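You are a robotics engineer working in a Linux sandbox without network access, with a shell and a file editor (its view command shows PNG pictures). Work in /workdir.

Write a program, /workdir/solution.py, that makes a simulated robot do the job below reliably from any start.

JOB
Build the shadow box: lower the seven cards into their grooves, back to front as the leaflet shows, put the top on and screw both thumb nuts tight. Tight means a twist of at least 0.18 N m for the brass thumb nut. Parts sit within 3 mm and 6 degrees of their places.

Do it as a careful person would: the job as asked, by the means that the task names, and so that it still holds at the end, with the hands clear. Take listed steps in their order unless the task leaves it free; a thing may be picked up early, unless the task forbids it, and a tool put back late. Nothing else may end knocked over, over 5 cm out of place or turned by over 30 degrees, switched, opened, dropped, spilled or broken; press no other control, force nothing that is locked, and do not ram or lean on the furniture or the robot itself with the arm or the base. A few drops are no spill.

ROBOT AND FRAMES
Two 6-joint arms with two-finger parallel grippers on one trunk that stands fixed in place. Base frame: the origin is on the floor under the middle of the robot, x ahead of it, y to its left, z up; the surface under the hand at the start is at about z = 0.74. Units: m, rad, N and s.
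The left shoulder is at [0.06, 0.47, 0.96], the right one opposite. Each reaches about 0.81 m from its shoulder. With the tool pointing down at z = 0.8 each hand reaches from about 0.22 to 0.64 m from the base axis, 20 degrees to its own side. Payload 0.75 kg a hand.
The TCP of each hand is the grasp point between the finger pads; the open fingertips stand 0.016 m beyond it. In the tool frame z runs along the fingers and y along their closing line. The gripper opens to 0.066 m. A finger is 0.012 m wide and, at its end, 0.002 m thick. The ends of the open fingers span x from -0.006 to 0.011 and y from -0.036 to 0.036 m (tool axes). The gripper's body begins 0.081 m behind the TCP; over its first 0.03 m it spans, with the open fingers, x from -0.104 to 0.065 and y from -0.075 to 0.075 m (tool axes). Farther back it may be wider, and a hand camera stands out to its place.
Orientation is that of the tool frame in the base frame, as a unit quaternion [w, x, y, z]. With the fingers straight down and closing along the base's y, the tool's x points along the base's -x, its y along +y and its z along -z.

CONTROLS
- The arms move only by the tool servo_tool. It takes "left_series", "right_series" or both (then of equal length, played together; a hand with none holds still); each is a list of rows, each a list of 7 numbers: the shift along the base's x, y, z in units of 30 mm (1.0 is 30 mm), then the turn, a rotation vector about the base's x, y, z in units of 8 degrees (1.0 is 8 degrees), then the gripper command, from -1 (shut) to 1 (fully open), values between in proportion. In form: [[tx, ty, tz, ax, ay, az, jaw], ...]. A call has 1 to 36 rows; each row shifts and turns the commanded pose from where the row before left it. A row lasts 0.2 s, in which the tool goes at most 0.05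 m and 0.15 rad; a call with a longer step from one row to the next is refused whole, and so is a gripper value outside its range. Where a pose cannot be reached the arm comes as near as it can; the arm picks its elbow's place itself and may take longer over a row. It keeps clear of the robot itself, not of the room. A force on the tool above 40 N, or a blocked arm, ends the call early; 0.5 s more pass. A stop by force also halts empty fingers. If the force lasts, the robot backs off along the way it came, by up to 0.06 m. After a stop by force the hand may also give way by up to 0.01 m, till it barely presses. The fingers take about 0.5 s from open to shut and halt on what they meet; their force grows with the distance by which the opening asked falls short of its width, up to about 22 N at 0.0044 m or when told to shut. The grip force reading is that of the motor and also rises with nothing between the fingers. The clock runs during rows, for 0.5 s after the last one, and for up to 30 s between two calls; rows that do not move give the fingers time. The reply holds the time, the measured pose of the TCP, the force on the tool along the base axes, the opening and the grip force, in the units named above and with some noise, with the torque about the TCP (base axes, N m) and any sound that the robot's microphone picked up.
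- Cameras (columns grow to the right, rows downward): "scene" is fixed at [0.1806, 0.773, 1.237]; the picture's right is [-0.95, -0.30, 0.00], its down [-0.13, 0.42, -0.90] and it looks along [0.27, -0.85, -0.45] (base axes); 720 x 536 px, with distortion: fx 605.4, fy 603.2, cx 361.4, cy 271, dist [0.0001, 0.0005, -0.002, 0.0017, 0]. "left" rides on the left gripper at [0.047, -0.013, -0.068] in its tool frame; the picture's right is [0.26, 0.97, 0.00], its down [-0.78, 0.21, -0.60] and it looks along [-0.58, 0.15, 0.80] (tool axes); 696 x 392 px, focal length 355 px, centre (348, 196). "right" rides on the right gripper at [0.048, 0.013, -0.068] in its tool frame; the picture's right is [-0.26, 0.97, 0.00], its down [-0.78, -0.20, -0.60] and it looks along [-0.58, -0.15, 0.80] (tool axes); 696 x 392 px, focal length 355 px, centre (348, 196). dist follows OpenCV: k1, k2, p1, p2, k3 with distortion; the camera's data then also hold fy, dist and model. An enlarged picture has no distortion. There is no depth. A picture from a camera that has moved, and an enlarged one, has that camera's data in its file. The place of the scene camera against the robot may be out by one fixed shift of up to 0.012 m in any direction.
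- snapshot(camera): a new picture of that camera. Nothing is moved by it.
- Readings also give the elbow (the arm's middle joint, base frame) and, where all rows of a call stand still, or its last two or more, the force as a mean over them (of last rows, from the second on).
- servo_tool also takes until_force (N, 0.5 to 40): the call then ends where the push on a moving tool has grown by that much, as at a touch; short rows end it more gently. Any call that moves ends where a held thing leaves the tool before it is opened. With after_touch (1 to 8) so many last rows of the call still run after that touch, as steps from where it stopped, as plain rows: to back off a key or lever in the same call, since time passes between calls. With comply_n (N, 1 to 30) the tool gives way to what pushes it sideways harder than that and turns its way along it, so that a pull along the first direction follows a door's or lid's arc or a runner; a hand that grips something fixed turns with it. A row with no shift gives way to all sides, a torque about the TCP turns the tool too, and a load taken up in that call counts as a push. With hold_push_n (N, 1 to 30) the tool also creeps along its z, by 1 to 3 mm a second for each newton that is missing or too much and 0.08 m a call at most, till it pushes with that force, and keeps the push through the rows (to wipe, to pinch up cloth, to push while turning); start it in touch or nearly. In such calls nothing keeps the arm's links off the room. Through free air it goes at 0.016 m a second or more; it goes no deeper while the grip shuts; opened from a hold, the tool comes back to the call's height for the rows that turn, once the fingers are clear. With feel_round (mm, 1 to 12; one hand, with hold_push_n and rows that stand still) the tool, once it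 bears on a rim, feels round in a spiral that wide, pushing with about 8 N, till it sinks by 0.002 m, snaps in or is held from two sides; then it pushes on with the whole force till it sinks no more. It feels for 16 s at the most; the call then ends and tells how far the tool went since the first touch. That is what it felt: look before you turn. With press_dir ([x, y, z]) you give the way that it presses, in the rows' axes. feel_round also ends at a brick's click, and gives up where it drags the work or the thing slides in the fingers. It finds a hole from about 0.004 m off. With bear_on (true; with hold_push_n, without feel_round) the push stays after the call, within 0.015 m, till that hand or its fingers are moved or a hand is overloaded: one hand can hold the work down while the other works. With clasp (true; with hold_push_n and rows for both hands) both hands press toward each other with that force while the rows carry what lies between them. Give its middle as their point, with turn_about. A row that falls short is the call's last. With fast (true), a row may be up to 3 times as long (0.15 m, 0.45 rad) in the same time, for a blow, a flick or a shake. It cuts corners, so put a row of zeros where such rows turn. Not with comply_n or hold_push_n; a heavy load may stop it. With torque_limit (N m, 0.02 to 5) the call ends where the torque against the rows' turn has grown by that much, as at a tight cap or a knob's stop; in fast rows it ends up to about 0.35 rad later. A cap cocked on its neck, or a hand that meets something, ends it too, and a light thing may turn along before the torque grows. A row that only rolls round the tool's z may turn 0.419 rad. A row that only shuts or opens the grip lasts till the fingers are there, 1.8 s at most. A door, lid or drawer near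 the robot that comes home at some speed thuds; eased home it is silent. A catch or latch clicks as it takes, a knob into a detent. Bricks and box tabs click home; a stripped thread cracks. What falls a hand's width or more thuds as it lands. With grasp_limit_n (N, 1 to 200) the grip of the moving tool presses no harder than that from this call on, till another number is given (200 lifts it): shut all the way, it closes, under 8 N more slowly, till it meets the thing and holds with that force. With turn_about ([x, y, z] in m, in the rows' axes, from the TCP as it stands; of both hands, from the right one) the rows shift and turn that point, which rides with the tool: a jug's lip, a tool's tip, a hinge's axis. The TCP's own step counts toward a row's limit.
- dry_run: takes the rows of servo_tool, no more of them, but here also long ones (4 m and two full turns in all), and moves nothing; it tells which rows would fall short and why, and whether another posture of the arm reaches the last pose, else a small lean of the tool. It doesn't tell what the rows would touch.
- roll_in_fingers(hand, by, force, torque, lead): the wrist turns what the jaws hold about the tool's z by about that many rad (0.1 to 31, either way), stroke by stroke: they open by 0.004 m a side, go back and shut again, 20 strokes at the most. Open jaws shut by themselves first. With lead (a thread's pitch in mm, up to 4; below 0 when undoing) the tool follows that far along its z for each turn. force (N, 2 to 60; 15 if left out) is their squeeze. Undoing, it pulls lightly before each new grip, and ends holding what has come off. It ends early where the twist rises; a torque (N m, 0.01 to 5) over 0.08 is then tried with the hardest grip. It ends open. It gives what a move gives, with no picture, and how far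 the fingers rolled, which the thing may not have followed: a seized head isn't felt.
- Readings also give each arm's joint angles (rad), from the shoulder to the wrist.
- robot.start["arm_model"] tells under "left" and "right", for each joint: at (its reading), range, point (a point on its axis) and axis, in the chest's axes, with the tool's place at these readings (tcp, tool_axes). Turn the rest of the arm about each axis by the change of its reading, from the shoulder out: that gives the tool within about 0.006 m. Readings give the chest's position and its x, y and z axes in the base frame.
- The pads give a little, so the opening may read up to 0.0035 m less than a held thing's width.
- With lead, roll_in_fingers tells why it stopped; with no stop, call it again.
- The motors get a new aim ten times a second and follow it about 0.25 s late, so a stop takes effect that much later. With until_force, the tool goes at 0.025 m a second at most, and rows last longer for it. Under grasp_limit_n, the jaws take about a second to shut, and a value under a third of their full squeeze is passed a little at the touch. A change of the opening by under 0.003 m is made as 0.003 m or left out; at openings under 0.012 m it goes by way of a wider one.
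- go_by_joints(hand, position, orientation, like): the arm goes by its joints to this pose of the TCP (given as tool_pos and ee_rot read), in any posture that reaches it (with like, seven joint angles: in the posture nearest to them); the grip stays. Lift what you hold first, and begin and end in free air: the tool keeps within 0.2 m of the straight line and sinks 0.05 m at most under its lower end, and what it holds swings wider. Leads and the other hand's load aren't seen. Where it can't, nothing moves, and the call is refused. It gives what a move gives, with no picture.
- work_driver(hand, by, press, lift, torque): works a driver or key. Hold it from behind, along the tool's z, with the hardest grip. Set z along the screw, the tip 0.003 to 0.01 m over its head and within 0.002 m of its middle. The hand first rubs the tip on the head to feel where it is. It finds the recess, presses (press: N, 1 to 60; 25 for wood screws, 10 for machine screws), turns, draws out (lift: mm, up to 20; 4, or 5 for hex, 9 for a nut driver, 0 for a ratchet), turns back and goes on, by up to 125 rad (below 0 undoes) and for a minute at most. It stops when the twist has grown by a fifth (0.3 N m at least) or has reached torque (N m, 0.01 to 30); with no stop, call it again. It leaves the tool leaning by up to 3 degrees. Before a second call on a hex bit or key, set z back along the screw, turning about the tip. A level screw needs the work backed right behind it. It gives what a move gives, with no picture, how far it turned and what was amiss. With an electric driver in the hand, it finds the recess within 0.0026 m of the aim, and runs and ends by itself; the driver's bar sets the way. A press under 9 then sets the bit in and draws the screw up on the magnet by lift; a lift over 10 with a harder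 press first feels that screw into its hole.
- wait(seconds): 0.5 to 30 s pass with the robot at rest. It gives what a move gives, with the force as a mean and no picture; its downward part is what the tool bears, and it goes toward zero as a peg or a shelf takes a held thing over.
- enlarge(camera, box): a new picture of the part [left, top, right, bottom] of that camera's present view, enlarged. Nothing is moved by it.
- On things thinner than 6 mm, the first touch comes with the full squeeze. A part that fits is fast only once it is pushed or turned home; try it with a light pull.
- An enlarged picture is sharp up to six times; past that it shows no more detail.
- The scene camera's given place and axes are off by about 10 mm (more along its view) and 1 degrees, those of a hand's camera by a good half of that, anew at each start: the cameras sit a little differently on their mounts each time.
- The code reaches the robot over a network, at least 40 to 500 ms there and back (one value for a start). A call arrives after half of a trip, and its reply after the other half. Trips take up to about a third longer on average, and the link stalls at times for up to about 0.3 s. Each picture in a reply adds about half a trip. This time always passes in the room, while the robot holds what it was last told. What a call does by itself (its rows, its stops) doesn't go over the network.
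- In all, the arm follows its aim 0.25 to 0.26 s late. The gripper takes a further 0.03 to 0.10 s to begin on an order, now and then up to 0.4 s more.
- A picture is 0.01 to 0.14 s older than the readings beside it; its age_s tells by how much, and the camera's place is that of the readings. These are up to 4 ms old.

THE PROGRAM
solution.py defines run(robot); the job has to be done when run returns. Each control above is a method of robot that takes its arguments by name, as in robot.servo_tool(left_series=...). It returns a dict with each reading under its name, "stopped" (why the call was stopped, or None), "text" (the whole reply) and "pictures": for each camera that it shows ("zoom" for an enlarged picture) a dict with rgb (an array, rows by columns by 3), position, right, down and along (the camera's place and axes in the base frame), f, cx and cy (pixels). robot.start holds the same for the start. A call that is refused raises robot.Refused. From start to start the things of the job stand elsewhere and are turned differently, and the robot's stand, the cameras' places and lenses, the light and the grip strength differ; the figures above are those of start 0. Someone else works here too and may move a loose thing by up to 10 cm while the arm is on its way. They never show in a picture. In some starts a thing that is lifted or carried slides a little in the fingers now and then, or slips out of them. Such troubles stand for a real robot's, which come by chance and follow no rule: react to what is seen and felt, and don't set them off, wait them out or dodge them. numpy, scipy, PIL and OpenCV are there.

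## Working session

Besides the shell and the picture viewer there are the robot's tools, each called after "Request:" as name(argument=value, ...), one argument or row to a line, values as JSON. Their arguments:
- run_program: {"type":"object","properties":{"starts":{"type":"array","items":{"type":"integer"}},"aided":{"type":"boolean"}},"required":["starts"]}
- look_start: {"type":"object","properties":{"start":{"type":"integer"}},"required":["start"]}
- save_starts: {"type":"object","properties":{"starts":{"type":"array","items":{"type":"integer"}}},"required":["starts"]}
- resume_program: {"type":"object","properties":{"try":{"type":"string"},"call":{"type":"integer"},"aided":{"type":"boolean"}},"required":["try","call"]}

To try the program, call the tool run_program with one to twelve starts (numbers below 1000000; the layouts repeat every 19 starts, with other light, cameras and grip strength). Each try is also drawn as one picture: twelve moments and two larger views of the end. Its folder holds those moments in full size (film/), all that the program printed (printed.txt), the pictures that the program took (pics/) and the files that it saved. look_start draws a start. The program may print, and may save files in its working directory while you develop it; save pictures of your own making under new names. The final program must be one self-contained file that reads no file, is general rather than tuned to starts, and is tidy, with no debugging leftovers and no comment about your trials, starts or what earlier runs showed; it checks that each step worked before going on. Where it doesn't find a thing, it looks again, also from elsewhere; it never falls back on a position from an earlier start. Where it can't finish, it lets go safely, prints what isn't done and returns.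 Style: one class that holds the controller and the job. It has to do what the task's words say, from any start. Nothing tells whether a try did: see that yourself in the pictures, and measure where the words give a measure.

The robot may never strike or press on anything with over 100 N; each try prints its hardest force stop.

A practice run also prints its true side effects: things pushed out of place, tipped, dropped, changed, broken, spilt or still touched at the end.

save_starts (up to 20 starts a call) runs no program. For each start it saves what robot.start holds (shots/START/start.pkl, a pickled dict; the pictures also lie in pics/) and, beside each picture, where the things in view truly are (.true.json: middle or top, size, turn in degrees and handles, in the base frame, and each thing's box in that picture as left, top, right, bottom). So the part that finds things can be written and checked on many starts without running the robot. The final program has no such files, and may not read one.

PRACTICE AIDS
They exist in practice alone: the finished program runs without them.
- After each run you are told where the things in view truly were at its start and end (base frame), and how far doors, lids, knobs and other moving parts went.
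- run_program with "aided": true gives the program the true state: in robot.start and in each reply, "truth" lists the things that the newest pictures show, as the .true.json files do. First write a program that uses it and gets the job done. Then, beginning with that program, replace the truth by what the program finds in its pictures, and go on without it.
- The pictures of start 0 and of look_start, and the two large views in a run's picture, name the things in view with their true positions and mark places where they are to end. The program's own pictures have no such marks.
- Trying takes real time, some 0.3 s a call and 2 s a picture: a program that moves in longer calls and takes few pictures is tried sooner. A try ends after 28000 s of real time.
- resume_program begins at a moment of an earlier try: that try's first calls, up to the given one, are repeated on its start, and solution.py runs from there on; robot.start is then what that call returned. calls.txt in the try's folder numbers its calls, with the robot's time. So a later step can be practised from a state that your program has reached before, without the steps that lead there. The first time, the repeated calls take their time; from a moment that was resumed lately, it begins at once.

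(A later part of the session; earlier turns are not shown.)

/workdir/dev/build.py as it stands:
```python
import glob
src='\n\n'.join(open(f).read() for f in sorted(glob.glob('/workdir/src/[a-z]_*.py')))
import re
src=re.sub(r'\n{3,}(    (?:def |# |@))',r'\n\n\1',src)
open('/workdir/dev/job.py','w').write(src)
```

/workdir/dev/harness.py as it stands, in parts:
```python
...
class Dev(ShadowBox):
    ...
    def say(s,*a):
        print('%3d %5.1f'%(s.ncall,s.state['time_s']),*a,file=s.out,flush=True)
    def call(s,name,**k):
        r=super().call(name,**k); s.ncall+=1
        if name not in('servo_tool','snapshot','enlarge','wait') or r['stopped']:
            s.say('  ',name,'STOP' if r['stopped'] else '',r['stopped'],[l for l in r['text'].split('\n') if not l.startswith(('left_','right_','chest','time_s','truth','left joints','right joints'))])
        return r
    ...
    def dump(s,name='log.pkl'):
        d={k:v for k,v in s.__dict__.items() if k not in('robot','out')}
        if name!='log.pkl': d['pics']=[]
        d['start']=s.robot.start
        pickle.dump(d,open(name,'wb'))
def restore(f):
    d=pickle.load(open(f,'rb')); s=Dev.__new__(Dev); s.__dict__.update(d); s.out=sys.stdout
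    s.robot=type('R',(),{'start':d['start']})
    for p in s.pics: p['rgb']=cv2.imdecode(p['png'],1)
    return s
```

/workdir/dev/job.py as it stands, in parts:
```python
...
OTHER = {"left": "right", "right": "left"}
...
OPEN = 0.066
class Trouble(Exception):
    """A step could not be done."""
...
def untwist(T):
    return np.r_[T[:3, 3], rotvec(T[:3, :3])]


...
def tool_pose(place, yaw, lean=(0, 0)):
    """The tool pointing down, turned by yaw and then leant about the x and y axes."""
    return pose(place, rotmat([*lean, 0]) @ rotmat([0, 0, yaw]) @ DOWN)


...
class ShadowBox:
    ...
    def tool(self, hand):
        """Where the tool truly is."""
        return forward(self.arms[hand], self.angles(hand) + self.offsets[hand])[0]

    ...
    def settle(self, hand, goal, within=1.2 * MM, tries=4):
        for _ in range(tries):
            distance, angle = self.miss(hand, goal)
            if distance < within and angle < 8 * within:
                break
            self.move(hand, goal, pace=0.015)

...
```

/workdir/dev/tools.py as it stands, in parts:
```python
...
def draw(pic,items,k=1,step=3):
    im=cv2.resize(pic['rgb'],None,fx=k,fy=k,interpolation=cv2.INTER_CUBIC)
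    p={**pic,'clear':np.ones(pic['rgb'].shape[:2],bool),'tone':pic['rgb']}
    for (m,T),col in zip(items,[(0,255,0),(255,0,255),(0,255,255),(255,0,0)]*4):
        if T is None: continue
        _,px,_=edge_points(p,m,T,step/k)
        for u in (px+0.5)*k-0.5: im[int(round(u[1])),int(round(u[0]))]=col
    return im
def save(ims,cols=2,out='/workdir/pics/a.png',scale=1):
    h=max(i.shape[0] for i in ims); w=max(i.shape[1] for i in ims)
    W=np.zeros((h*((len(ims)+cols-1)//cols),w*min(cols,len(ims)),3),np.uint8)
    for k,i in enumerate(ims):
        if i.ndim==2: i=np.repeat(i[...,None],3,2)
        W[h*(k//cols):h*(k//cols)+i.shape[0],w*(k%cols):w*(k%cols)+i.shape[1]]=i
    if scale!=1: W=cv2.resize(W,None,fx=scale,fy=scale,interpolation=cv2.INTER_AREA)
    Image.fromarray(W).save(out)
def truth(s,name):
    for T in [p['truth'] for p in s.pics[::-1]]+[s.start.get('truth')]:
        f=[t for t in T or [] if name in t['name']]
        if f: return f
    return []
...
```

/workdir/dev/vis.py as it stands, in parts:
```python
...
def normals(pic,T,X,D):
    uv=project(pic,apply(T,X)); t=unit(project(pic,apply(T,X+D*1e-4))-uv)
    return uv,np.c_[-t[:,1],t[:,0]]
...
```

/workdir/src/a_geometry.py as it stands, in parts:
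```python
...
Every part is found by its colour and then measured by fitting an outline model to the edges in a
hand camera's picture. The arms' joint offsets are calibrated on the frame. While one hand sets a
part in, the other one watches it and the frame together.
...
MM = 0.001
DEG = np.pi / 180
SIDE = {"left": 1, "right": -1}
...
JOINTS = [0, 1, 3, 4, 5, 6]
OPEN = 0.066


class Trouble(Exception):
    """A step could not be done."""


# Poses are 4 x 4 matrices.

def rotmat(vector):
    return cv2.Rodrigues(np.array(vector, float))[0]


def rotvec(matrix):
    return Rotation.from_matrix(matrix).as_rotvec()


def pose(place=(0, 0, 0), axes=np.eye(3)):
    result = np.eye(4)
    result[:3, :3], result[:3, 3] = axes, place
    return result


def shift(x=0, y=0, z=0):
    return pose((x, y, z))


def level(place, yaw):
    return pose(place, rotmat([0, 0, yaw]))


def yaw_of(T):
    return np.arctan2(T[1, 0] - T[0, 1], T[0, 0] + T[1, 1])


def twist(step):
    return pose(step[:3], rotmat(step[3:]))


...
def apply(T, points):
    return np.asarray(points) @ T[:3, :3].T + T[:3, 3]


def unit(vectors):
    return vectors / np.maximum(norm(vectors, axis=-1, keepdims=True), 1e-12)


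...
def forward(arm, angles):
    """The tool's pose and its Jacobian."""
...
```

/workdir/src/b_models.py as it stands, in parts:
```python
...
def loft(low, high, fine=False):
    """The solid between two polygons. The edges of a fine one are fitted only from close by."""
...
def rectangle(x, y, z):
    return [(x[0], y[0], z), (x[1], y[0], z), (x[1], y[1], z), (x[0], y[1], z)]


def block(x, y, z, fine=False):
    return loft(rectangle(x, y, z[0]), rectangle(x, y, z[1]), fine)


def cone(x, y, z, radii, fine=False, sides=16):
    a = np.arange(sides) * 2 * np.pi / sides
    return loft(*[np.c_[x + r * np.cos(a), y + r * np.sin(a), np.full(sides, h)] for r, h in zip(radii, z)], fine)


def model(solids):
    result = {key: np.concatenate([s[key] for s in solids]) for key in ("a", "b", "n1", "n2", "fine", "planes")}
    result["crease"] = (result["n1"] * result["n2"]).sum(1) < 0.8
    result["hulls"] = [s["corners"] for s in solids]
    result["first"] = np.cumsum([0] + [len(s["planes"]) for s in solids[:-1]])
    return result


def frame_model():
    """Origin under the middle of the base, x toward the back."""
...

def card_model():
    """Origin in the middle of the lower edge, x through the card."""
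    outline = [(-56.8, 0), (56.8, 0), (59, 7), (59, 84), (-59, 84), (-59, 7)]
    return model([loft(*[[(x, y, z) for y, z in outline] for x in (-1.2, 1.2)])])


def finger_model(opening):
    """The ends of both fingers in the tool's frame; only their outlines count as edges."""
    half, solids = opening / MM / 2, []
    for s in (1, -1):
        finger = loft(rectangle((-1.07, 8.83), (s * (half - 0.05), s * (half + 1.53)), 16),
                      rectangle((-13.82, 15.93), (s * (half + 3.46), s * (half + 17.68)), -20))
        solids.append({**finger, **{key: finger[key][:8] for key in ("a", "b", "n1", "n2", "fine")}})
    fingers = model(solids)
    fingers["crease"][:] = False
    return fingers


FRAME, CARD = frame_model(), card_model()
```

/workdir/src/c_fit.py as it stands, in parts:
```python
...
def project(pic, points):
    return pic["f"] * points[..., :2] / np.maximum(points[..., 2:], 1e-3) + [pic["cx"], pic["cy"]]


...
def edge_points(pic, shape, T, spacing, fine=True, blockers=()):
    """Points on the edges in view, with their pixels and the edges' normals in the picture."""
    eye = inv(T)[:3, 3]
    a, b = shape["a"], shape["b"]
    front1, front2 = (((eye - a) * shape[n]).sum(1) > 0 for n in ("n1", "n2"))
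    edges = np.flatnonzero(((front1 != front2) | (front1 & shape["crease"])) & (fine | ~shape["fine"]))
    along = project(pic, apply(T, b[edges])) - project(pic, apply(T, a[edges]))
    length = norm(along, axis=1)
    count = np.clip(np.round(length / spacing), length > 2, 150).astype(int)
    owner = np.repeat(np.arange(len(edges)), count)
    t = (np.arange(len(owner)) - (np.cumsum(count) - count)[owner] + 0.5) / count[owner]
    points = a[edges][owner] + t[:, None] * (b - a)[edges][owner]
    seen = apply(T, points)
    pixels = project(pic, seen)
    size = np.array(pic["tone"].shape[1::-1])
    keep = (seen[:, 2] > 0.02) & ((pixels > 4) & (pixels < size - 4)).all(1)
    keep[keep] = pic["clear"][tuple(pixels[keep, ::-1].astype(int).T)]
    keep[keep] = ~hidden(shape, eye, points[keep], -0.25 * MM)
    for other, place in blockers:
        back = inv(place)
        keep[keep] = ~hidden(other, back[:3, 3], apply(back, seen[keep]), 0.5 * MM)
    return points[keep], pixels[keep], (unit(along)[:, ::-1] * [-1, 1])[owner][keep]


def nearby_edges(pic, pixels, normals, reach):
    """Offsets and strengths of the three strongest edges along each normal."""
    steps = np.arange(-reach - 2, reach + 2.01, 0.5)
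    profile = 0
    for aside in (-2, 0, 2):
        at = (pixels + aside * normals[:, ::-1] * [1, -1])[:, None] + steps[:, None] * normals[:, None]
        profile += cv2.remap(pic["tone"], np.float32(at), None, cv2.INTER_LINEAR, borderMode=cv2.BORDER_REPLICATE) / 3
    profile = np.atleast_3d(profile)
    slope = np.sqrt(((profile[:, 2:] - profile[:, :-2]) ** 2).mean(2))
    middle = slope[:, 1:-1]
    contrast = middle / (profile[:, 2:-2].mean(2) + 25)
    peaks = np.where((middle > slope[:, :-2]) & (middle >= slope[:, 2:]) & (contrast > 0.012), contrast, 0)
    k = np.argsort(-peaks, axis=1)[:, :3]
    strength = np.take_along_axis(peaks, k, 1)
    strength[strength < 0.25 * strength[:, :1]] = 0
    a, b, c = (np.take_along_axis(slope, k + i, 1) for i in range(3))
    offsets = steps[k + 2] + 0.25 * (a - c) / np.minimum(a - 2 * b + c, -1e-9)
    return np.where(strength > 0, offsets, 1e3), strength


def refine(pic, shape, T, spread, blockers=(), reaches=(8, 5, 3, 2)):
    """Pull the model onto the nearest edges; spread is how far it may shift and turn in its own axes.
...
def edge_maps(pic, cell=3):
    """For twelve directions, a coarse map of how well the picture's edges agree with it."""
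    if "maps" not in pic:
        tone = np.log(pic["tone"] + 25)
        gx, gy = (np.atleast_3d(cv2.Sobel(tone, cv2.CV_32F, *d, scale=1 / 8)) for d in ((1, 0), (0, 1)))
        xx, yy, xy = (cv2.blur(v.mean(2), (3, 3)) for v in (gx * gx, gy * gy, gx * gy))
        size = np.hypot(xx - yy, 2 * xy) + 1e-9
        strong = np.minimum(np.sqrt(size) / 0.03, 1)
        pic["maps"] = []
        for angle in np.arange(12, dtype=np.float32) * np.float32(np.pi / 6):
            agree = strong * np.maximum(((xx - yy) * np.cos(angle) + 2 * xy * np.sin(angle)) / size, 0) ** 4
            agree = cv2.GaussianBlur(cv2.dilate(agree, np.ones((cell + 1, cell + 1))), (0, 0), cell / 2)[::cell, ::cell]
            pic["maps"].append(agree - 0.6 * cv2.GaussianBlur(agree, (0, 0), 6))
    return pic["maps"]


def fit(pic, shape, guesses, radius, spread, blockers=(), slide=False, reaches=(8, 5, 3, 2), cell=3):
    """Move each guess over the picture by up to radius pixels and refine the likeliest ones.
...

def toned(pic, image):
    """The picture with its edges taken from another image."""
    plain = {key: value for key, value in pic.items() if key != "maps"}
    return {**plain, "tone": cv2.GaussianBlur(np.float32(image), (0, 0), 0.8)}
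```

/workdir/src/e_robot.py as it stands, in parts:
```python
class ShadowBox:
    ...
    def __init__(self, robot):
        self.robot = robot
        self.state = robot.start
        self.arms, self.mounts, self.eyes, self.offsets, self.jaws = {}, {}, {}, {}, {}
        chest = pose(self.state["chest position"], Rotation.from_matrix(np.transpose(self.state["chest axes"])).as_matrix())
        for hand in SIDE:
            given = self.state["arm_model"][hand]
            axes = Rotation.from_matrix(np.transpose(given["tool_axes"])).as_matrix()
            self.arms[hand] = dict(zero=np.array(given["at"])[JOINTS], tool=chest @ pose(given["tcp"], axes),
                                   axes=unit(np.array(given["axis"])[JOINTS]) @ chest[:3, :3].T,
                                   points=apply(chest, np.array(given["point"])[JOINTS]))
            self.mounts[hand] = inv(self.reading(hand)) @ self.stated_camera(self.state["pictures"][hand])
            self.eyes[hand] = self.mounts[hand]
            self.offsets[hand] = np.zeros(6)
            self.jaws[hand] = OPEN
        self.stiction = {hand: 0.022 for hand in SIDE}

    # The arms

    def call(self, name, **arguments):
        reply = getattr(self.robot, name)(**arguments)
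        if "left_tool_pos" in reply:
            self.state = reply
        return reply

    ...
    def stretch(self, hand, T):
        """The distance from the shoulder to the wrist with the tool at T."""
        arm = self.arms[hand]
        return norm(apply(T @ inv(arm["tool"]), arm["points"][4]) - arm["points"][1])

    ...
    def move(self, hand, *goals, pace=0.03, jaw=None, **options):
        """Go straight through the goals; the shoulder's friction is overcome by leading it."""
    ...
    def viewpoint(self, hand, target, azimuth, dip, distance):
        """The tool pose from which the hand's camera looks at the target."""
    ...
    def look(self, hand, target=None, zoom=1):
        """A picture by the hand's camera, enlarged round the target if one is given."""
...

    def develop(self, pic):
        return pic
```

```bash
cd /workdir && grep -l dist shots/*/pics/000_left.json shots/*/pics/000_right.json | wc -l; python3 - <<'E'
s=open('src/b_models.py').read()
s=s[:s.index("def card_model")]+'''def card_model():
    """Origin in the middle of the lower edge, x through the card."""
    outline = [(-56.8, 0), (56.8, 0), (59, 7), (59, 84), (-59, 84), (-59, 7)]
    return model([loft(*[[(x, y, z) for y, z in outline] for x in (-1.2, 1.2)])], creases=False)


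def finger_model(opening, whole=False):
    """Both fingers in the tool's frame: the outlines of their ends, or all the room that they take."""
    x, y, z = ((-25, 23), (6, 33), -50) if whole else ((-13.9, 16.15), (3.55, 17.15), -20)
    half, solids = opening / MM / 2, []
    for s in (1, -1):
        finger = loft(rectangle((-1.2, 8.8), s * (half + np.array([0.1, 1.75])), 16), rectangle(x, s * (half + np.array(y)), z))
        solids.append({**finger, **{key: finger[key][:8] for key in ("a", "b", "n1", "n2", "fine")}})
    return model(solids, creases=False)


FRAME, CARD = frame_model(), card_model()
TOP = model([block((-43.5, 43.5), (-80, 80), (0, 6)), cone(0, 0, (6, 23), (10, 10), True)])
NUT = model([cone(0, 0, (4, 13), (13, 13), sides=24)])
'''
s=s.replace('def model(solids):','def model(solids, creases=True):').replace('result["crease"] = (result["n1"] * result["n2"]).sum(1) < 0.8','result["crease"] = ((result["n1"] * result["n2"]).sum(1) < 0.8) & creases')
open('src/b_models.py','w').write(s)
s=open('src/c_fit.py').read()
s=s.replace('''    return points[keep], pixels[keep], (unit(along)[:, ::-1] * [-1, 1])[owner][keep]
''','''    normals = (unit(along)[:, ::-1] * [-1, 1])[owner]
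    outward = project(pic, apply(T, points + MM * (shape["n1"] + shape["n2"])[edges][owner])) - pixels
    normals[(normals * outward).sum(1) < 0] *= -1
    return points[keep], pixels[keep], normals[keep]


def sample(image, pixels):
    return cv2.remap(image, np.float32(pixels), None, cv2.INTER_LINEAR, borderMode=cv2.BORDER_REPLICATE)
''').replace("and the edges' normals in the picture","and the edges' outward normals in the picture")
s=s.replace('''        profile += cv2.remap(pic["tone"], np.float32(at), None, cv2.INTER_LINEAR, borderMode=cv2.BORDER_REPLICATE) / 3
    profile = np.atleast_3d(profile)
''','''        profile += sample(pic["tone"], at) / 3
''').replace('''    k = np.argsort(-peaks''','''    if "paint" in pic:
        inner, outer = (sample(pic["paint"], pixels[:, None] + (steps[2:-2, None] + d) * normals[:, None]) for d in (-2.5, 2.5))
        peaks *= inner - outer > 0.3
    k = np.argsort(-peaks''').replace('"""Offsets and strengths of the three strongest edges along each normal."""','"""Offsets and strengths of the three strongest edges along each normal; with paint, only where it ends."""')
s=s.replace('''        tone = np.log(pic["tone"] + 25)
''','''        tone = pic["paint"] if "paint" in pic else np.log(pic["tone"] + 25)
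''')
s=s[:s.index("def toned")]+'''def soften(image):
    return cv2.GaussianBlur(np.float32(image), (0, 0), 0.8)


def variant(pic, **changes):
    return {**{key: value for key, value in pic.items() if key != "maps"}, **changes}


def painted(pic, colour):
    """The picture with a map of where it has that colour."""
    low, high = np.float32(PAINTS[colour]).T.copy()
    hsv = cv2.cvtColor(pic["tone"] / pic["white"], cv2.COLOR_RGB2HSV)
    return variant(pic, paint=soften((cv2.inRange(hsv, low, high) > 0) & pic["clear"]))


def silhouette(pic, shape, T, grow=0):
    mask = np.zeros(pic["rgb"].shape[:2], np.uint8)
    for hull in shape["hulls"]:
        corners = apply(T, hull)
        if corners[:, 2].min() > 0.002:
            cv2.fillConvexPoly(mask, cv2.convexHull(np.int32(project(pic, corners) * 8)), 1, shift=3)
    return cv2.dilate(mask, np.ones((2 * grow + 1, 2 * grow + 1))) > 0
'''
open('src/c_fit.py','w').write(s)
s=open('src/a_geometry.py').read()
s=s.replace('''OPEN = 0.066
''','''OPEN = 0.066
REACH = 0.592
FINGERTIP = np.array([3.8, 0, 16]) * MM

# The cards from back to front, as the leaflet shows them.
CARDS = ["yellow", "pink", "purple", "blue", "teal", "green", "black"]
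GROOVES = dict(zip(CARDS, np.linspace(27, -27, 7) * MM))
CARD_HEIGHT, GROOVE_FOOT, WALL_TOP, STUD_TOP, STUD_Y = 84 * MM, 6.4 * MM, 91.4 * MM, 115 * MM, 67 * MM

# Ranges of hue, saturation and brightness, with the tray's floor as white.
PAINTS = {"yellow": ((43, 58), (0.55, 1), (0.4, 2)), "pink": ((315, 352), (0.22, 0.7), (0.35, 2)),
          "purple": ((252, 290), (0.3, 1), (0.15, 2)), "blue": ((208, 242), (0.42, 1), (0.15, 2)),
          "teal": ((165, 200), (0.4, 1), (0.15, 2)), "green": ((90, 145), (0.33, 1), (0.12, 2)),
          "black": ((0, 360), (0, 0.35), (0, 0.3)), "oak": ((20, 34.5), (0.37, 0.72), (0.15, 1.1)),
          "brass": ((32, 45), (0.7, 1), (0.2, 1.2)), "tray": ((0, 360), (0, 0.14), (0.5, 2))}
''')
open('src/a_geometry.py','w').write(s)
s=open('src/e_robot.py').read()
s=s[:s.index("    def develop")]+'''    def develop(self, pic):
        hand = pic["hand"]
        fingers = finger_model(pic["opening"], whole=True)
        pic["clear"] = ~silhouette(pic, fingers, inv(self.eyes[hand] @ pic["turned"]), 3)
        pic["tone"] = soften(pic["rgb"])
        if hand not in self.whites:
            colours = pic["tone"][pic["clear"]]
            bright = colours.max(1)
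            grey = (bright > 0.6 * np.percentile(bright, 90)) & (np.ptp(colours, axis=1) < 0.2 * bright)
            self.whites[hand] = np.median(colours[grey] if grey.sum() > 100 else colours, axis=0)
        pic["white"] = self.whites[hand]
        return pic

    def camera(self, pic):
        hand = pic["hand"]
        return forward(self.arms[hand], pic["angles"] + self.offsets[hand])[0] @ self.eyes[hand] @ pic["turned"]

    def view(self, hand, target, azimuth, dip, distance, zoom=1):
        """Go and look at the target; the azimuth counts toward the other hand's side."""
        self.travel(hand, self.reachable(hand, self.viewpoint(hand, target, -SIDE[hand] * azimuth * DEG, dip * DEG, distance)))
        return self.look(hand, target if zoom > 1 else None, zoom)

    def reachable(self, hand, T):
        """T, drawn in toward the shoulder as far as needed."""
        inward = unit((self.arms[hand]["points"][1] - T[:3, 3]) * [1, 1, 0])
        while self.stretch(hand, T) > REACH and T[0, 3] > 0.1:
            T = pose(2 * MM * inward) @ T
        return T

    def travel(self, hand, goal):
        self.move(hand, goal)
'''
s=s.replace("self.arms, self.mounts, self.eyes, self.offsets, self.jaws = {}, {}, {}, {}, {}","self.arms, self.mounts, self.eyes, self.offsets, self.jaws, self.whites = {}, {}, {}, {}, {}, {}")
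s=s.replace("        self.stiction = {hand: 0.022 for hand in SIDE}\n","        self.stiction = {hand: 0.022 for hand in SIDE}\n        self.floor = 0.745\n        self.frame = None\n        self.places = {}\n        self.inserted = []\n")
open('src/e_robot.py','w').write(s)
E
cat > src/f_find.py <<'E'
    # Finding things

    def find_eye(self, pic):
        """The camera's place on its hand, from the outlines of the open fingers."""
        hand = pic["hand"]
        bright = pic["rgb"].max(2, keepdims=True).repeat(3, 2)
        whole = variant(pic, clear=np.ones_like(pic["clear"]))
        fingers, spread = finger_model(pic["opening"]), [0.01] * 3 + [0.006] * 3
        guesses = [shift(x, y, z) @ inv(self.mounts[hand] @ pic["turned"]) for z in np.linspace(-0.016, 0.016, 9)
                   for x in np.linspace(-0.012, 0.012, 5) for y in np.linspace(-0.012, 0.012, 5)]
        T, _, _ = fit(variant(whole, tone=soften(np.clip(bright, 50, 125))), fingers, guesses, 21, spread,
                      slide=True, reaches=(10, 8, 5, 4))
        T, quality, _ = refine(variant(whole, tone=soften(bright)), fingers, T, spread, reaches=(3, 2))
        return quality, inv(pic["turned"] @ T)

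    def on_plane(self, pic, pixel, height):
        """The point at that height over the tray's floor that the pixel shows."""
        camera = self.camera(pic)
        ray = camera[:3, :3] @ [pixel[0] - pic["cx"], pixel[1] - pic["cy"], pic["f"]]
        return camera[:3, 3] + ray * (self.floor + height - camera[2, 3]) / min(ray[2], -1e-6)

    def patches(self, pic, height, least):
        """Where the picture's paint lies on the table in patches of at least that area, largest first."""
        joined = cv2.morphologyEx(np.uint8(pic["paint"] > 0.5), cv2.MORPH_CLOSE, np.ones((5, 5)))
        _, _, stats, middles = cv2.connectedComponentsWithStats(joined)
        found = []
        for area, pixel in zip(stats[1:, cv2.CC_STAT_AREA], middles[1:]):
            if area > 20:
                point = self.on_plane(pic, pixel, height)
                area *= (norm(point - self.camera(pic)[:3, 3]) / pic["f"]) ** 2
                if area > least and 0.15 < point[0] < 0.78 and abs(point[1]) < 0.65:
                    found.append((area, point - [0, 0, height]))
        return [point for _, point in sorted(found, key=lambda item: -item[0])[:4]]

    def fit_standing(self, pic, shape, guesses, within, spread, blockers=()):
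        """Fit a thing that stands at the guesses' height, up to within from them. Returns its pose and the quality."""
        camera = self.camera(pic)
        back = inv(camera)
        middle = (shape["a"].max(0) + shape["a"].min(0)) / 2
        for radius in (within, 0.006):
            radius *= pic["f"] / norm(apply(back @ guesses[0], middle))
            T, quality, _ = fit(pic, shape, [back @ guess for guess in guesses], min(radius, 150), spread, blockers)
            if T is None:
                return None, 0
            found = camera @ T
            height = guesses[0][2, 3] + middle[2] - self.floor
            guesses = [level(self.on_plane(pic, project(pic, apply(T, middle)), height) - middle, yaw_of(found))]
        return found, quality * min(1, 2 * self.share_in_view(pic, shape, T))

    @staticmethod
    def share_in_view(pic, shape, T):
        wide = variant(pic, cx=pic["cx"] + 500, cy=pic["cy"] + 500, clear=np.pad(np.ones_like(pic["clear"]), 500, "edge"))
        return len(edge_points(pic, shape, T, 6, False)[0]) / max(len(edge_points(wide, shape, T, 6, False)[0]), 1)

    def spot_frame(self, pic):
        """The frame's pose in the camera's frame and the quality, with nothing known of its place."""
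        best = (None, 0)
        for point in self.patches(painted(pic, "oak"), 0.05, 0.005):
            guesses = []
            for yaw in np.arange(-30, 31, 10) * DEG:
                T = inv(self.camera(pic)) @ level(point, yaw)
                middle = apply(T, [0, 0, 0.05])
                guesses += [pose(middle * farther, rotmat(unit(middle) * roll * DEG)) @ T
                            for roll in (-4, 0, 4) for farther in np.linspace(-0.12, 0.12, 7)]
            T, quality, _ = fit(pic, FRAME, guesses, 0.08 * pic["f"], [0.02] * 3 + [0.1] * 3)
            if quality > best[1] and self.share_in_view(pic, FRAME, T) > 0.6:
                best = (T, quality)
        return best

    def spot_card(self, pic, colour):
        pic = painted(pic, colour)
        spread = [0.01, 0.01, 0.002, 0.005, 0.02, 0.05]
        found = [self.fit_standing(pic, CARD, [level(point, yaw) for yaw in np.arange(-12, 13, 6) * DEG], 0.05, spread)
                 for point in self.patches(pic, 0.04, 0.0005)]
        return max(found, key=lambda item: item[1], default=(None, 0))

    def calibrate(self, sightings):
        """Fit the joint offsets, the cameras' places and the frame's pose to all sightings of the frame."""
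        corners = np.array([[x, y, z] for x in (-0.039, 0.039) for y in (-0.074, 0.074) for z in (0, WALL_TOP)])
        first = self.camera(sightings[0][0]) @ sightings[0][1]
        start = np.r_[first[:2, 3], self.floor, yaw_of(first), np.zeros(24)]
        spread = np.r_[1, 1, 0.005, 1, ([0.012, 0.007, 0.012, 0.035, 0.035, 0.045] + [0.0005] * 3 + [0.003] * 3) * 2]
        eyes = dict(self.eyes)

        def adopt(values):
            self.frame, self.floor = level(values[:3], values[3]), values[2]
            for hand, own in zip(SIDE, values[4:].reshape(2, 12)):
                self.offsets[hand], self.eyes[hand] = own[:6], eyes[hand] @ twist(own[6:])

        def misses(values):
            adopt(values)
            apart = [(project(pic, apply(inv(self.camera(pic)) @ self.frame, corners)) - project(pic, apply(T, corners))) / pic["f"]
                     for pic, T in sightings]
            return np.r_[np.ravel(apart) / 0.002, (values - start) / spread]

        result = least_squares(misses, start, x_scale=0.01, loss="soft_l1")
        adopt(result.x)
        return norm(result.fun[:-len(start)].reshape(len(sightings), -1), axis=1) / 4

    def survey(self):
        """Look over the table, find the frame and calibrate the arms on it."""
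        pics = []
        for aside, azimuth, dip in ((0.26, 0, 55), (0.0, 30, 50)):
            pics += [self.view(hand, np.array([0.47, -0.02 + SIDE[hand] * aside, 0.77]), azimuth, dip, 0.38) for hand in SIDE]
        for hand in SIDE:
            quality, self.eyes[hand] = max((self.find_eye(pic) for pic in pics if pic["hand"] == hand), key=lambda item: item[0])
            self.note("eye", hand, quality)
        pics = [self.develop(pic) for pic in pics]
        sightings = []
        for pic in pics[2:]:
            T, quality = self.spot_frame(pic)
            self.note("frame", quality)
            if quality > 0.5:
                sightings.append((pic, T))
        self.calibrate(sightings)
        for hand in SIDE:
            for azimuth, dip, distance in ((10, 40, 0.28), (65, 30, 0.28)):
                pic = self.view(hand, apply(self.frame, [0, 0, 0.055]), azimuth, dip, distance, 1.3)
                T, quality = self.spot_frame(pic)
                self.note("frame", quality)
                if quality > 0.5:
                    sightings.append((pic, T))
                pics.append(pic)
        self.note("calibrated", self.calibrate(sightings), self.frame[:3, 3] / MM, yaw_of(self.frame) / DEG)
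        for colour in CARDS:
            self.places[colour], quality = max((self.spot_card(pic, colour) for pic in pics[:4]), key=lambda item: item[1])
            self.note(colour, quality, self.places[colour][:3, 3] / MM, rotvec(self.places[colour][:3, :3]) / DEG)

    def note(self, *words):
        pass
E
sed -i 's/size = np.array(pic\["tone"\].shape\[1::-1\])/size = np.array(pic["clear"].shape[::-1])/' src/c_fit.py
python3 dev/build.py; python3 - <<'E'
s=open('/workdir/dev/harness.py').read()
s=s.replace("    def call(s,name","    def note(s,*a): s.say(*[round(float(x),3) if isinstance(x,(float,np.floating)) else x for x in a])\n    def call(s,name")
open('/workdir/dev/harness.py','w').write(s)
E
cat > t.py <<'E'
import sys; sys.path.insert(0,'dev')
from tools import *
for f in sorted(glob.glob('runs/01[34]_*/log.pkl'))[int(sys.argv[1]):int(sys.argv[2])]:
    s=restore(f); s.whites={}; s.floor=.745; s.places={}
    it=iter([s.pics[i] for i in (0,1,2,3,4,5,7,8)]); s.view=lambda *a,**k:s.develop(next(it))
    t=time.time(); s.survey(); print(f,truth(s,'frame')[0]['centre'],'%.1fs'%(time.time()-t))
    F=np.array(truth(s,'frame')[0]['centre']); F[2]=.745
    print([np.round((apply(inv(s.frame),s.places[c][:3,3])+F-truth(s,c)[0]['centre'])[:2]*1e3,1).tolist() for c in CARDS])
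E
python3 t.py 0 2
```

```text
0
 22  38.5 eye left 0.973
 22  38.5 eye right 0.953
 22  38.5 frame 0.701
 22  38.5 frame 0.67
 22  38.5 frame 0.756
 22  38.5 frame 0.331
 22  38.5 frame 0.727
 22  38.5 frame 0.42
 22  38.5 calibrated [0.19 0.15 0.22 0.14] [554.87   9.48 747.23] 0.099
 22  38.5 yellow 0.468 [627.55 195.8  747.37] [ 0.34 -0.27  1.38]
 22  38.5 pink 0.642 [459.03 191.58 746.69] [  0.02   0.05 -10.96]
 22  38.5 purple 0.548 [ 571.33 -180.7   745.59] [-0.01 -0.35 -0.42]
 22  38.5 blue 0.593 [569.57 195.08 744.9 ] [ 0.06 -0.56  0.89]
 22  38.5 teal 0.55 [ 629.63 -176.    746.43] [ 0.06 -0.16  1.56]
 22  38.5 green 0.548 [509.57 195.02 747.33] [ 0.02 -0.81  1.09]
 22  38.5 black 0.68 [ 510.46 -175.06  746.82] [ 0.04 -0.15  1.61]
runs/013_start1/log.pkl [0.55, 0.01, 0.802] 4.7s
[[-2.0, 1.2], [9.5, -2.7], [-3.9, -0.2], [0.0, 0.6], [-5.6, 4.4], [0.0, 0.6], [-4.7, 5.5]]
 22  35.0 eye left 0.962
 22  35.0 eye right 0.935
 22  35.0 frame 0.748
 22  35.0 frame 0.7
 22  35.0 frame 0.573
 22  35.0 frame 0.408
 22  35.0 frame 0.733
 22  35.0 frame 0.333
 22  35.0 calibrated [0.66 0.3  0.76 0.23] [448.62 -87.05 744.31] 0.991
 22  35.0 yellow 0.57 [516.31  99.38 745.59] [-0.06 -0.97  0.35]
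 22  35.0 pink 0.748 [342.6   95.69 744.29] [ 0.02 -1.5   0.9 ]
 22  35.0 purple 0.651 [ 471.89 -275.72  742.65] [-0.   -0.19  0.79]
 22  35.0 blue 0.633 [458.61  99.6  744.23] [ 0.36 -0.06  0.45]
 22  35.0 teal 0.514 [ 530.32 -272.89  738.79] [0.67 0.44 1.82]
 22  35.0 green 0.574 [400.22  96.85 742.21] [0.42 0.18 1.19]
 22  35.0 black 0.63 [ 412.37 -276.65  741.64] [ 0.   -1.09  0.86]
runs/013_start11/log.pkl [0.45, -0.09, 0.802] 5.1s
[[-4.1, 0.2], [2.2, -0.5], [0.0, 1.0], [-1.8, 1.4], [-1.5, 2.8], [-0.2, -0.3], [0.5, 1.1]]
```

```bash
cd /workdir && python3 - <<'E'
s=open('src/f_find.py').read()
s=s.replace('''    def spot_card(self''','''    def sight_frame(self, pic, blockers=()):
        """The frame's pose in the camera's frame and the quality, sought first where it was last seen."""
        expected = inv(self.camera(pic)) @ self.frame
        blockers = list(blockers) + [(CARD, expected @ shift(GROOVES[colour], 0, GROOVE_FOOT)) for colour in self.inserted]
        middle = apply(expected, [0, 0, 0.05])
        for radius, changes in ((0.03, [(0, 0)]), (0.08, [(f, r) for f in np.linspace(-0.06, 0.06, 7) for r in (-3, 0, 3)])):
            guesses = [pose(middle * farther, rotmat(unit(middle) * roll * DEG)) @ expected for farther, roll in changes]
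            T, quality, _ = fit(pic, FRAME, guesses, radius * pic["f"], [0.02] * 3 + [0.1] * 3, blockers)
            if quality > 0.6:
                break
        return (T, quality) if quality > 0.5 else self.spot_frame(pic)

    def spot_card(self''')
s=s.replace('''1.3)
                T, quality = self.spot_frame(pic)''','''1.3)
                T, quality = self.sight_frame(pic)''')
open('src/f_find.py','w').write(s)
E
python3 dev/build.py; cat > t.py <<'E'
import sys; sys.path.insert(0,'dev')
from tools import *
ims=[]
for f in sorted(glob.glob('runs/01[34]_*/log.pkl'))[int(sys.argv[1]):int(sys.argv[2])]:
    s=restore(f); s.whites={}; s.floor=.745; s.places={}; s.inserted=[]
    it=iter([s.pics[i] for i in (0,1,2,3,4,5,7,8)]); s.view=lambda *a,**k:s.develop(next(it))
    t=time.time(); s.survey(); print(f,truth(s,'frame')[0]['centre'],'%.1fs'%(time.time()-t))
    F=np.array(truth(s,'frame')[0]['centre']); F[2]=.745
    print([np.round((apply(inv(s.frame),s.places[c][:3,3])+F-truth(s,c)[0]['centre'])[:2]*1e3,1).tolist() for c in CARDS])
    for p in s.pics[:2]: ims.append(draw(p,[(CARD,inv(s.camera(p))@s.places[c]) for c in CARDS],2)[:640,300:1100])
save(ims)
E
python3 t.py 0 2
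```

```text
 22  38.5 eye left 0.973
 22  38.5 eye right 0.953
 22  38.5 frame 0.701
 22  38.5 frame 0.67
 22  38.5 frame 0.756
 22  38.5 frame 0.77
 22  38.5 frame 0.729
 22  38.5 frame 0.745
 22  38.5 calibrated [0.19 0.15 0.2  0.12 0.12 0.09] [555.42   8.69 746.59] -0.026
 22  38.5 yellow 0.486 [628.7  194.95 746.87] [ 0.33 -0.27  1.17]
 22  38.5 pink 0.639 [461.04 193.57 742.1 ] [ -0.52   0.29 -10.55]
 22  38.5 purple 0.551 [ 571.93 -181.36  744.94] [-0.01 -0.38 -0.52]
 22  38.5 blue 0.605 [570.54 194.37 744.38] [ 0.06 -0.55  0.77]
 22  38.5 teal 0.551 [ 629.95 -177.15  745.79] [ 0.06 -0.17  1.4 ]
 22  38.5 green 0.554 [510.4  194.48 746.81] [ 0.02 -0.81  0.93]
 22  38.5 black 0.681 [ 510.53 -175.72  746.2 ] [ 0.04 -0.17  1.46]
runs/013_start1/log.pkl [0.55, 0.01, 0.802] 3.4s
[[-1.8, 1.3], [10.5, -0.2], [-3.4, -0.0], [0.0, 0.7], [-5.4, 4.2], [-0.1, 0.8], [-4.8, 5.6]]
 22  35.0 eye left 0.962
 22  35.0 eye right 0.935
 22  35.0 frame 0.748
 22  35.0 frame 0.7
 22  35.0 frame 0.788
 22  35.0 frame 0.757
 22  35.0 frame 0.733
 22  35.0 frame 0.739
 22  35.0 calibrated [0.26 0.28 0.16 0.18 0.27 0.35] [450.19 -90.46 746.01] 0.197
 22  35.0 yellow 0.593 [520.63  96.79 744.35] [ 0.28  0.16 -0.07]
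 22  35.0 pink 0.745 [346.4   94.32 746.29] [-0.08 -2.27  0.13]
 22  35.0 purple 0.654 [ 471.67 -279.49  744.43] [-0.01 -0.14  0.09]
 22  35.0 blue 0.632 [463.24  94.83 744.54] [ 0.35  0.27 -1.25]
 22  35.0 teal 0.528 [ 530.83 -279.69  740.52] [0.66 0.33 0.92]
 22  35.0 green 0.541 [404.28  94.74 743.69] [ 0.42 -0.4   0.42]
 22  35.0 black 0.638 [ 412.19 -279.73  743.41] [-0.   -0.99  0.16]
runs/013_start11/log.pkl [0.45, -0.09, 0.802] 3.6s
[[-3.9, 2.0], [1.8, 0.1], [0.8, 0.9], [-1.3, 0.2], [-0.0, 0.5], [-0.3, 0.4], [1.3, 0.9]]
```

View /workdir/pics/a.png

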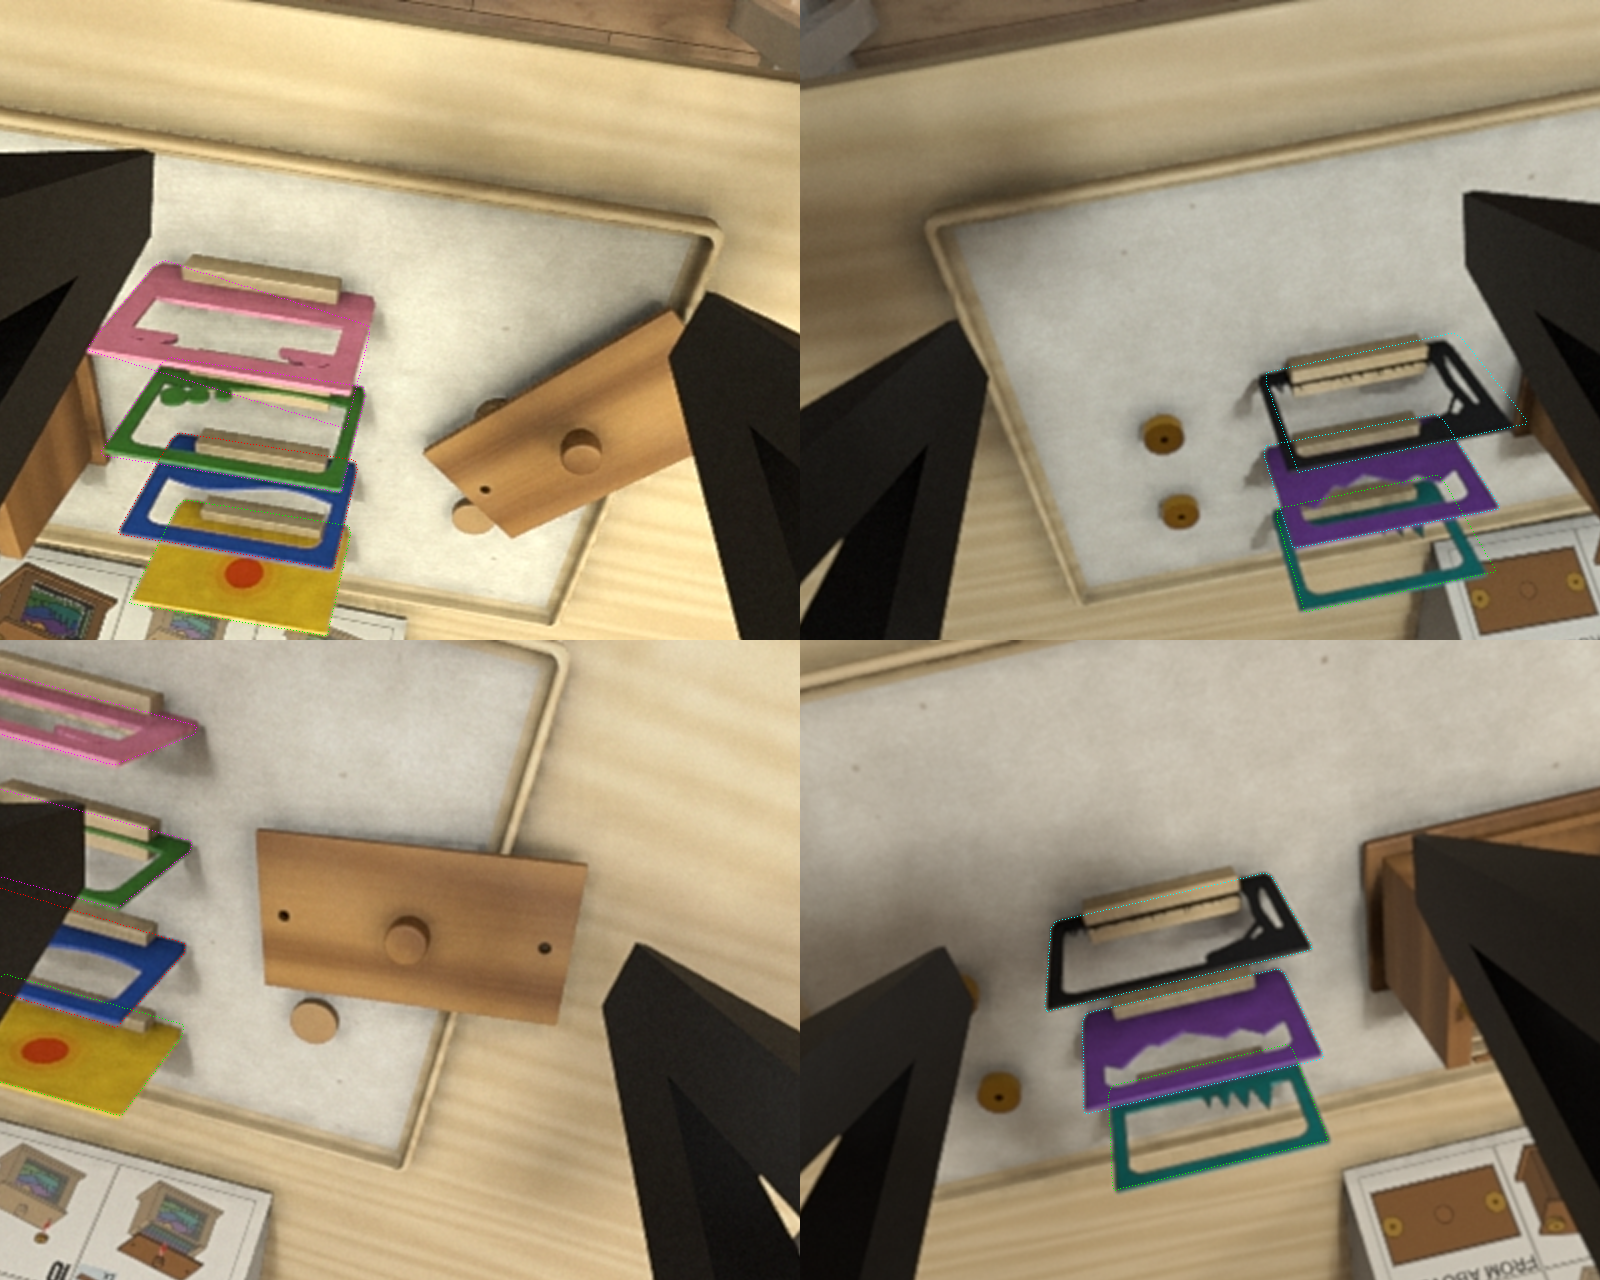

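```bash
cd /workdir && sed -i 's/return found, quality \* min(1, 2 \* self.share_in_view(pic, shape, T))/return found, quality * self.share_in_view(pic, shape, T)/' src/f_find.py && cat > src/h_cards.py <<'E'
    # The cards

    @staticmethod
    def pinch(hand, point, yaw, lean):
        """The tool pose that closes along the x axis of that yaw on the point, leaning toward its own side."""
        axes = rotmat([0, 0, yaw]) @ tool_pose((0, 0, 0), SIDE[hand] * 90 * DEG, (-SIDE[hand] * lean, 0))[:3, :3]
        return pose(point - axes @ FINGERTIP, axes)

    def least_lean(self, hand, points, yaw):
        for lean in np.arange(24, 47, 2) * DEG:
            if all(self.stretch(hand, self.pinch(hand, point, yaw, lean)) < REACH for point in points):
                break
        return lean

    def watch(self, hand, height=0.1):
        """Bring the hand to where it sees the frame and what is held over it."""
        self.travel(hand, self.viewpoint(hand, apply(self.frame, [0, 0, height]), -SIDE[hand] * 65 * DEG, 28 * DEG, 0.27))

    def see_with_frame(self, hand, blockers=()):
        """A picture by the other hand, with the frame's pose and the working fingers' pose in its camera."""
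        watcher = OTHER[hand]
        pic = self.look(watcher, apply(self.frame, [0, 0, 0.105]), 1.3)
        back = inv(self.camera(pic))
        fingers = finger_model(self.state[hand + "_opening"], whole=True)
        pic["clear"] = pic["clear"] & ~silhouette(pic, fingers, back @ self.tool(hand), 3)
        T, quality = self.sight_frame(pic, [(shape, back @ place) for shape, place in blockers])
        self.note("frame", quality, None if T is None else untwist(inv(self.frame) @ inv(back) @ T) * [1e3, 1e3, 1e3, 57, 57, 57])
        if quality < 0.5:
            raise Trouble("the frame is not in sight")
        return pic, T

    def take_card(self, hand, colour):
        """Lift the card out of its holder. Returns its pose in the tool's frame."""
        depth = 8 * MM
        card = self.places[colour]
        over_groove = apply(self.frame, [GROOVES[colour], 0, STUD_TOP + CARD_HEIGHT])
        lean = self.least_lean(hand, [apply(card, [0, 0, CARD_HEIGHT + 0.02]), over_groove], yaw_of(card))
        top = apply(card, [0, 0, CARD_HEIGHT])
        self.travel(hand, self.reachable(hand, self.pinch(hand, top + [0, 0, 0.06], yaw_of(card), lean)))
        self.move(hand, self.reachable(hand, self.pinch(hand, top + [0, 0, 0.04], yaw_of(card), lean)))
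        pic = painted(self.look(hand), colour)
        guesses = [level(card[:3, 3], yaw_of(card) + turn) for turn in np.arange(-12, 13, 3) * DEG]
        card, quality = self.fit_standing(pic, CARD, guesses, 0.025, [0.01, 0.01, 0.001, 0.003, 0.02, 0.05])
        self.note(colour, quality, (apply(card, [0, 0, CARD_HEIGHT]) - top) / MM, rotvec(card[:3, :3]) / DEG)
        grip = self.pinch(hand, apply(card, [0, 0, CARD_HEIGHT - depth]), yaw_of(card), lean)
        self.move(hand, shift(z=0.02) @ grip, jaw=0.024)
        self.settle(hand, shift(z=0.02) @ grip, 2.5 * MM)
        self.move(hand, grip, pace=0.012)
        self.settle(hand, grip, 1.5 * MM)
        self.grip(hand, 0, 1)
        held = inv(self.tool(hand)) @ card
        self.move(hand, shift(z=0.025) @ self.tool(hand), pace=0.012)
        return held

    def measure_card(self, hand, colour, held):
        """Where the held card is: in the frame's axes, and in the tool's. Also the frame's pose."""
        expected = self.tool(hand) @ held
        pic, frame = self.see_with_frame(hand, [(CARD, expected)])
        camera = self.camera(pic)
        T, quality, _ = fit(painted(pic, colour), CARD, [inv(camera) @ expected], 0.04 * pic["f"],
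                            [0.005, 0.005, 0.005, 0.05, 0.05, 0.03], [(FRAME, frame)])
        in_frame = inv(frame) @ T
        self.note(colour, quality, untwist(shift(-GROOVES[colour]) @ in_frame) * [1e3, 1e3, 1e3, 57, 57, 57],
                  "moved", untwist(inv(expected) @ camera @ T) * [1e3, 1e3, 1e3, 57, 57, 57])
        self.frame = camera @ frame
        return in_frame, inv(self.tool(hand)) @ camera @ T

    def insert_card(self, colour):
        hand = "left" if self.places[colour][1, 3] > self.frame[1, 3] else "right"
        self.watch(OTHER[hand])
        held = self.take_card(hand, colour)

        def holding_at(height):
            return self.frame @ shift(GROOVES[colour], 0, height) @ inv(held)

        high = holding_at(STUD_TOP + 0.012)
        self.move(hand, self.reachable(hand, shift(z=high[2, 3] - self.tool(hand)[2, 3]) @ self.tool(hand)))
        self.move(hand, high)
        _, held = self.measure_card(hand, colour, held)
        self.settle(hand, holding_at(STUD_TOP + 0.004), 2.5 * MM)
        for _ in range(4):
            self.move(hand, holding_at(WALL_TOP + 0.005), pace=0.012)
            in_frame, held = self.measure_card(hand, colour, held)
            corners = apply(in_frame, [[0, 0.059, 0], [0, -0.059, 0]])
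            if np.abs(corners[:, 0] - GROOVES[colour]).max() < 1.2 * MM and abs(in_frame[1, 3]) < 2 * MM:
                break
        self.move(hand, holding_at(WALL_TOP - 0.02), pace=0.008)
        _, held = self.measure_card(hand, colour, held)
        self.move(hand, holding_at(GROOVE_FOOT + 0.012), pace=0.012)
        self.settle(hand, holding_at(GROOVE_FOOT + 0.012), 2.5 * MM)
        self.measure_card(hand, colour, held)
        self.grip(hand, 0.014, 2)
        self.move(hand, self.reachable(hand, shift(z=0.05) @ self.tool(hand)), pace=0.02)
        self.inserted.append(colour)
        self.jaws[hand] = OPEN
E
python3 dev/build.py; cat > solution.py <<'E'
import sys; sys.path.insert(0,'/workdir/dev')
from harness import *
def run(robot):
    s=Dev(robot)
    try:
        s.survey(); s.dump('s0.pkl')
        for c in CARDS[:3]:
            s.tag=c; s.insert_card(c)
        s.watch('right'); s.look('right')
    finally: s.dump()
E
```

```text
(no output)
```

Request:
run_program(
  starts=[25],
  aided=true,
)

```text
start 25: the program crashed; ended at 59 s after 41 calls; force stops 1, the hardest at 40 N; side effects: scene sun is still touched; picture: runs/015_start25/film.png
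truly, at the start (base frame, m): black tree card middle [0.36, -0.18, 0.787], turned -90.0 degrees; green meadow card middle [0.355, 0.195, 0.787], turned -90.0 degrees; teal pine wood card middle [0.48, -0.18, 0.787], turned -90.0 degrees; blue hill card middle [0.415, 0.195, 0.787], turned -90.0 degrees; purple mountain card middle [0.42, -0.18, 0.787], turned -90.0 degrees; pink cloud card middle [0.295, 0.195, 0.787], turned -90.0 degrees; yellow sun card middle [0.475, 0.195, 0.787], turned -90.0 degrees; oak top with a knob middle [0.431, 0.401, 0.767], turned 107.0 degrees; brass thumb nut middle [0.455, -0.3, 0.751], turned 90.0 degrees; brass thumb nut middle [0.385, -0.3, 0.751], turned 90.0 degrees; grooved oak frame middle [0.399, 0.01, 0.802], turned -90.0 degrees; shadow box project tray middle [0.38, 0.01, 0.75], turned -90.0 degrees
truly, at the end (base frame, m): black tree card middle [0.36, -0.18, 0.787], turned -90.0 degrees; green meadow card middle [0.355, 0.195, 0.787], turned -90.0 degrees; teal pine wood card middle [0.48, -0.18, 0.787], turned -90.0 degrees; blue hill card middle [0.415, 0.195, 0.787], turned -90.0 degrees; purple mountain card middle [0.42, -0.18, 0.787], turned -90.0 degrees; pink cloud card middle [0.295, 0.195, 0.787], turned -90.0 degrees; yellow sun card middle [0.463, 0.03, 0.88], turned -88.0 degrees; oak top with a knob middle [0.431, 0.401, 0.767], turned 107.0 degrees; grooved oak frame middle [0.409, 0.01, 0.808], turned -90.0 degrees; shadow box project tray middle [0.38, 0.01, 0.75], turned -90.0 degrees; shadow box leaflet middle [0.708, 0.051, 0.873], turned -95.0 degrees
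Traceback (most recent call last):
  File "solution.py", line 8, in run
    s.tag=c; s.insert_card(c)
             ~~~~~~~~~~~~~^^^
  File "/workdir/dev/job.py", line 760, in insert_card
    _, held = self.measure_card(hand, colour, held)
              ~~~~~~~~~~~~~~~~~^^^^^^^^^^^^^^^^^^^^
  File "/workdir/dev/job.py", line 730, in measure_card
    pic, frame = self.see_with_frame(hand, [(CARD, expected)])
                 ~~~~~~~~~~~~~~~~~~~^^^^^^^^^^^^^^^^^^^^^^^^^^
  File "/workdir/dev/job.py", line 701, in see_with_frame
    raise Trouble("the frame is not in sight")
job.Trouble: the frame is not in sight
```

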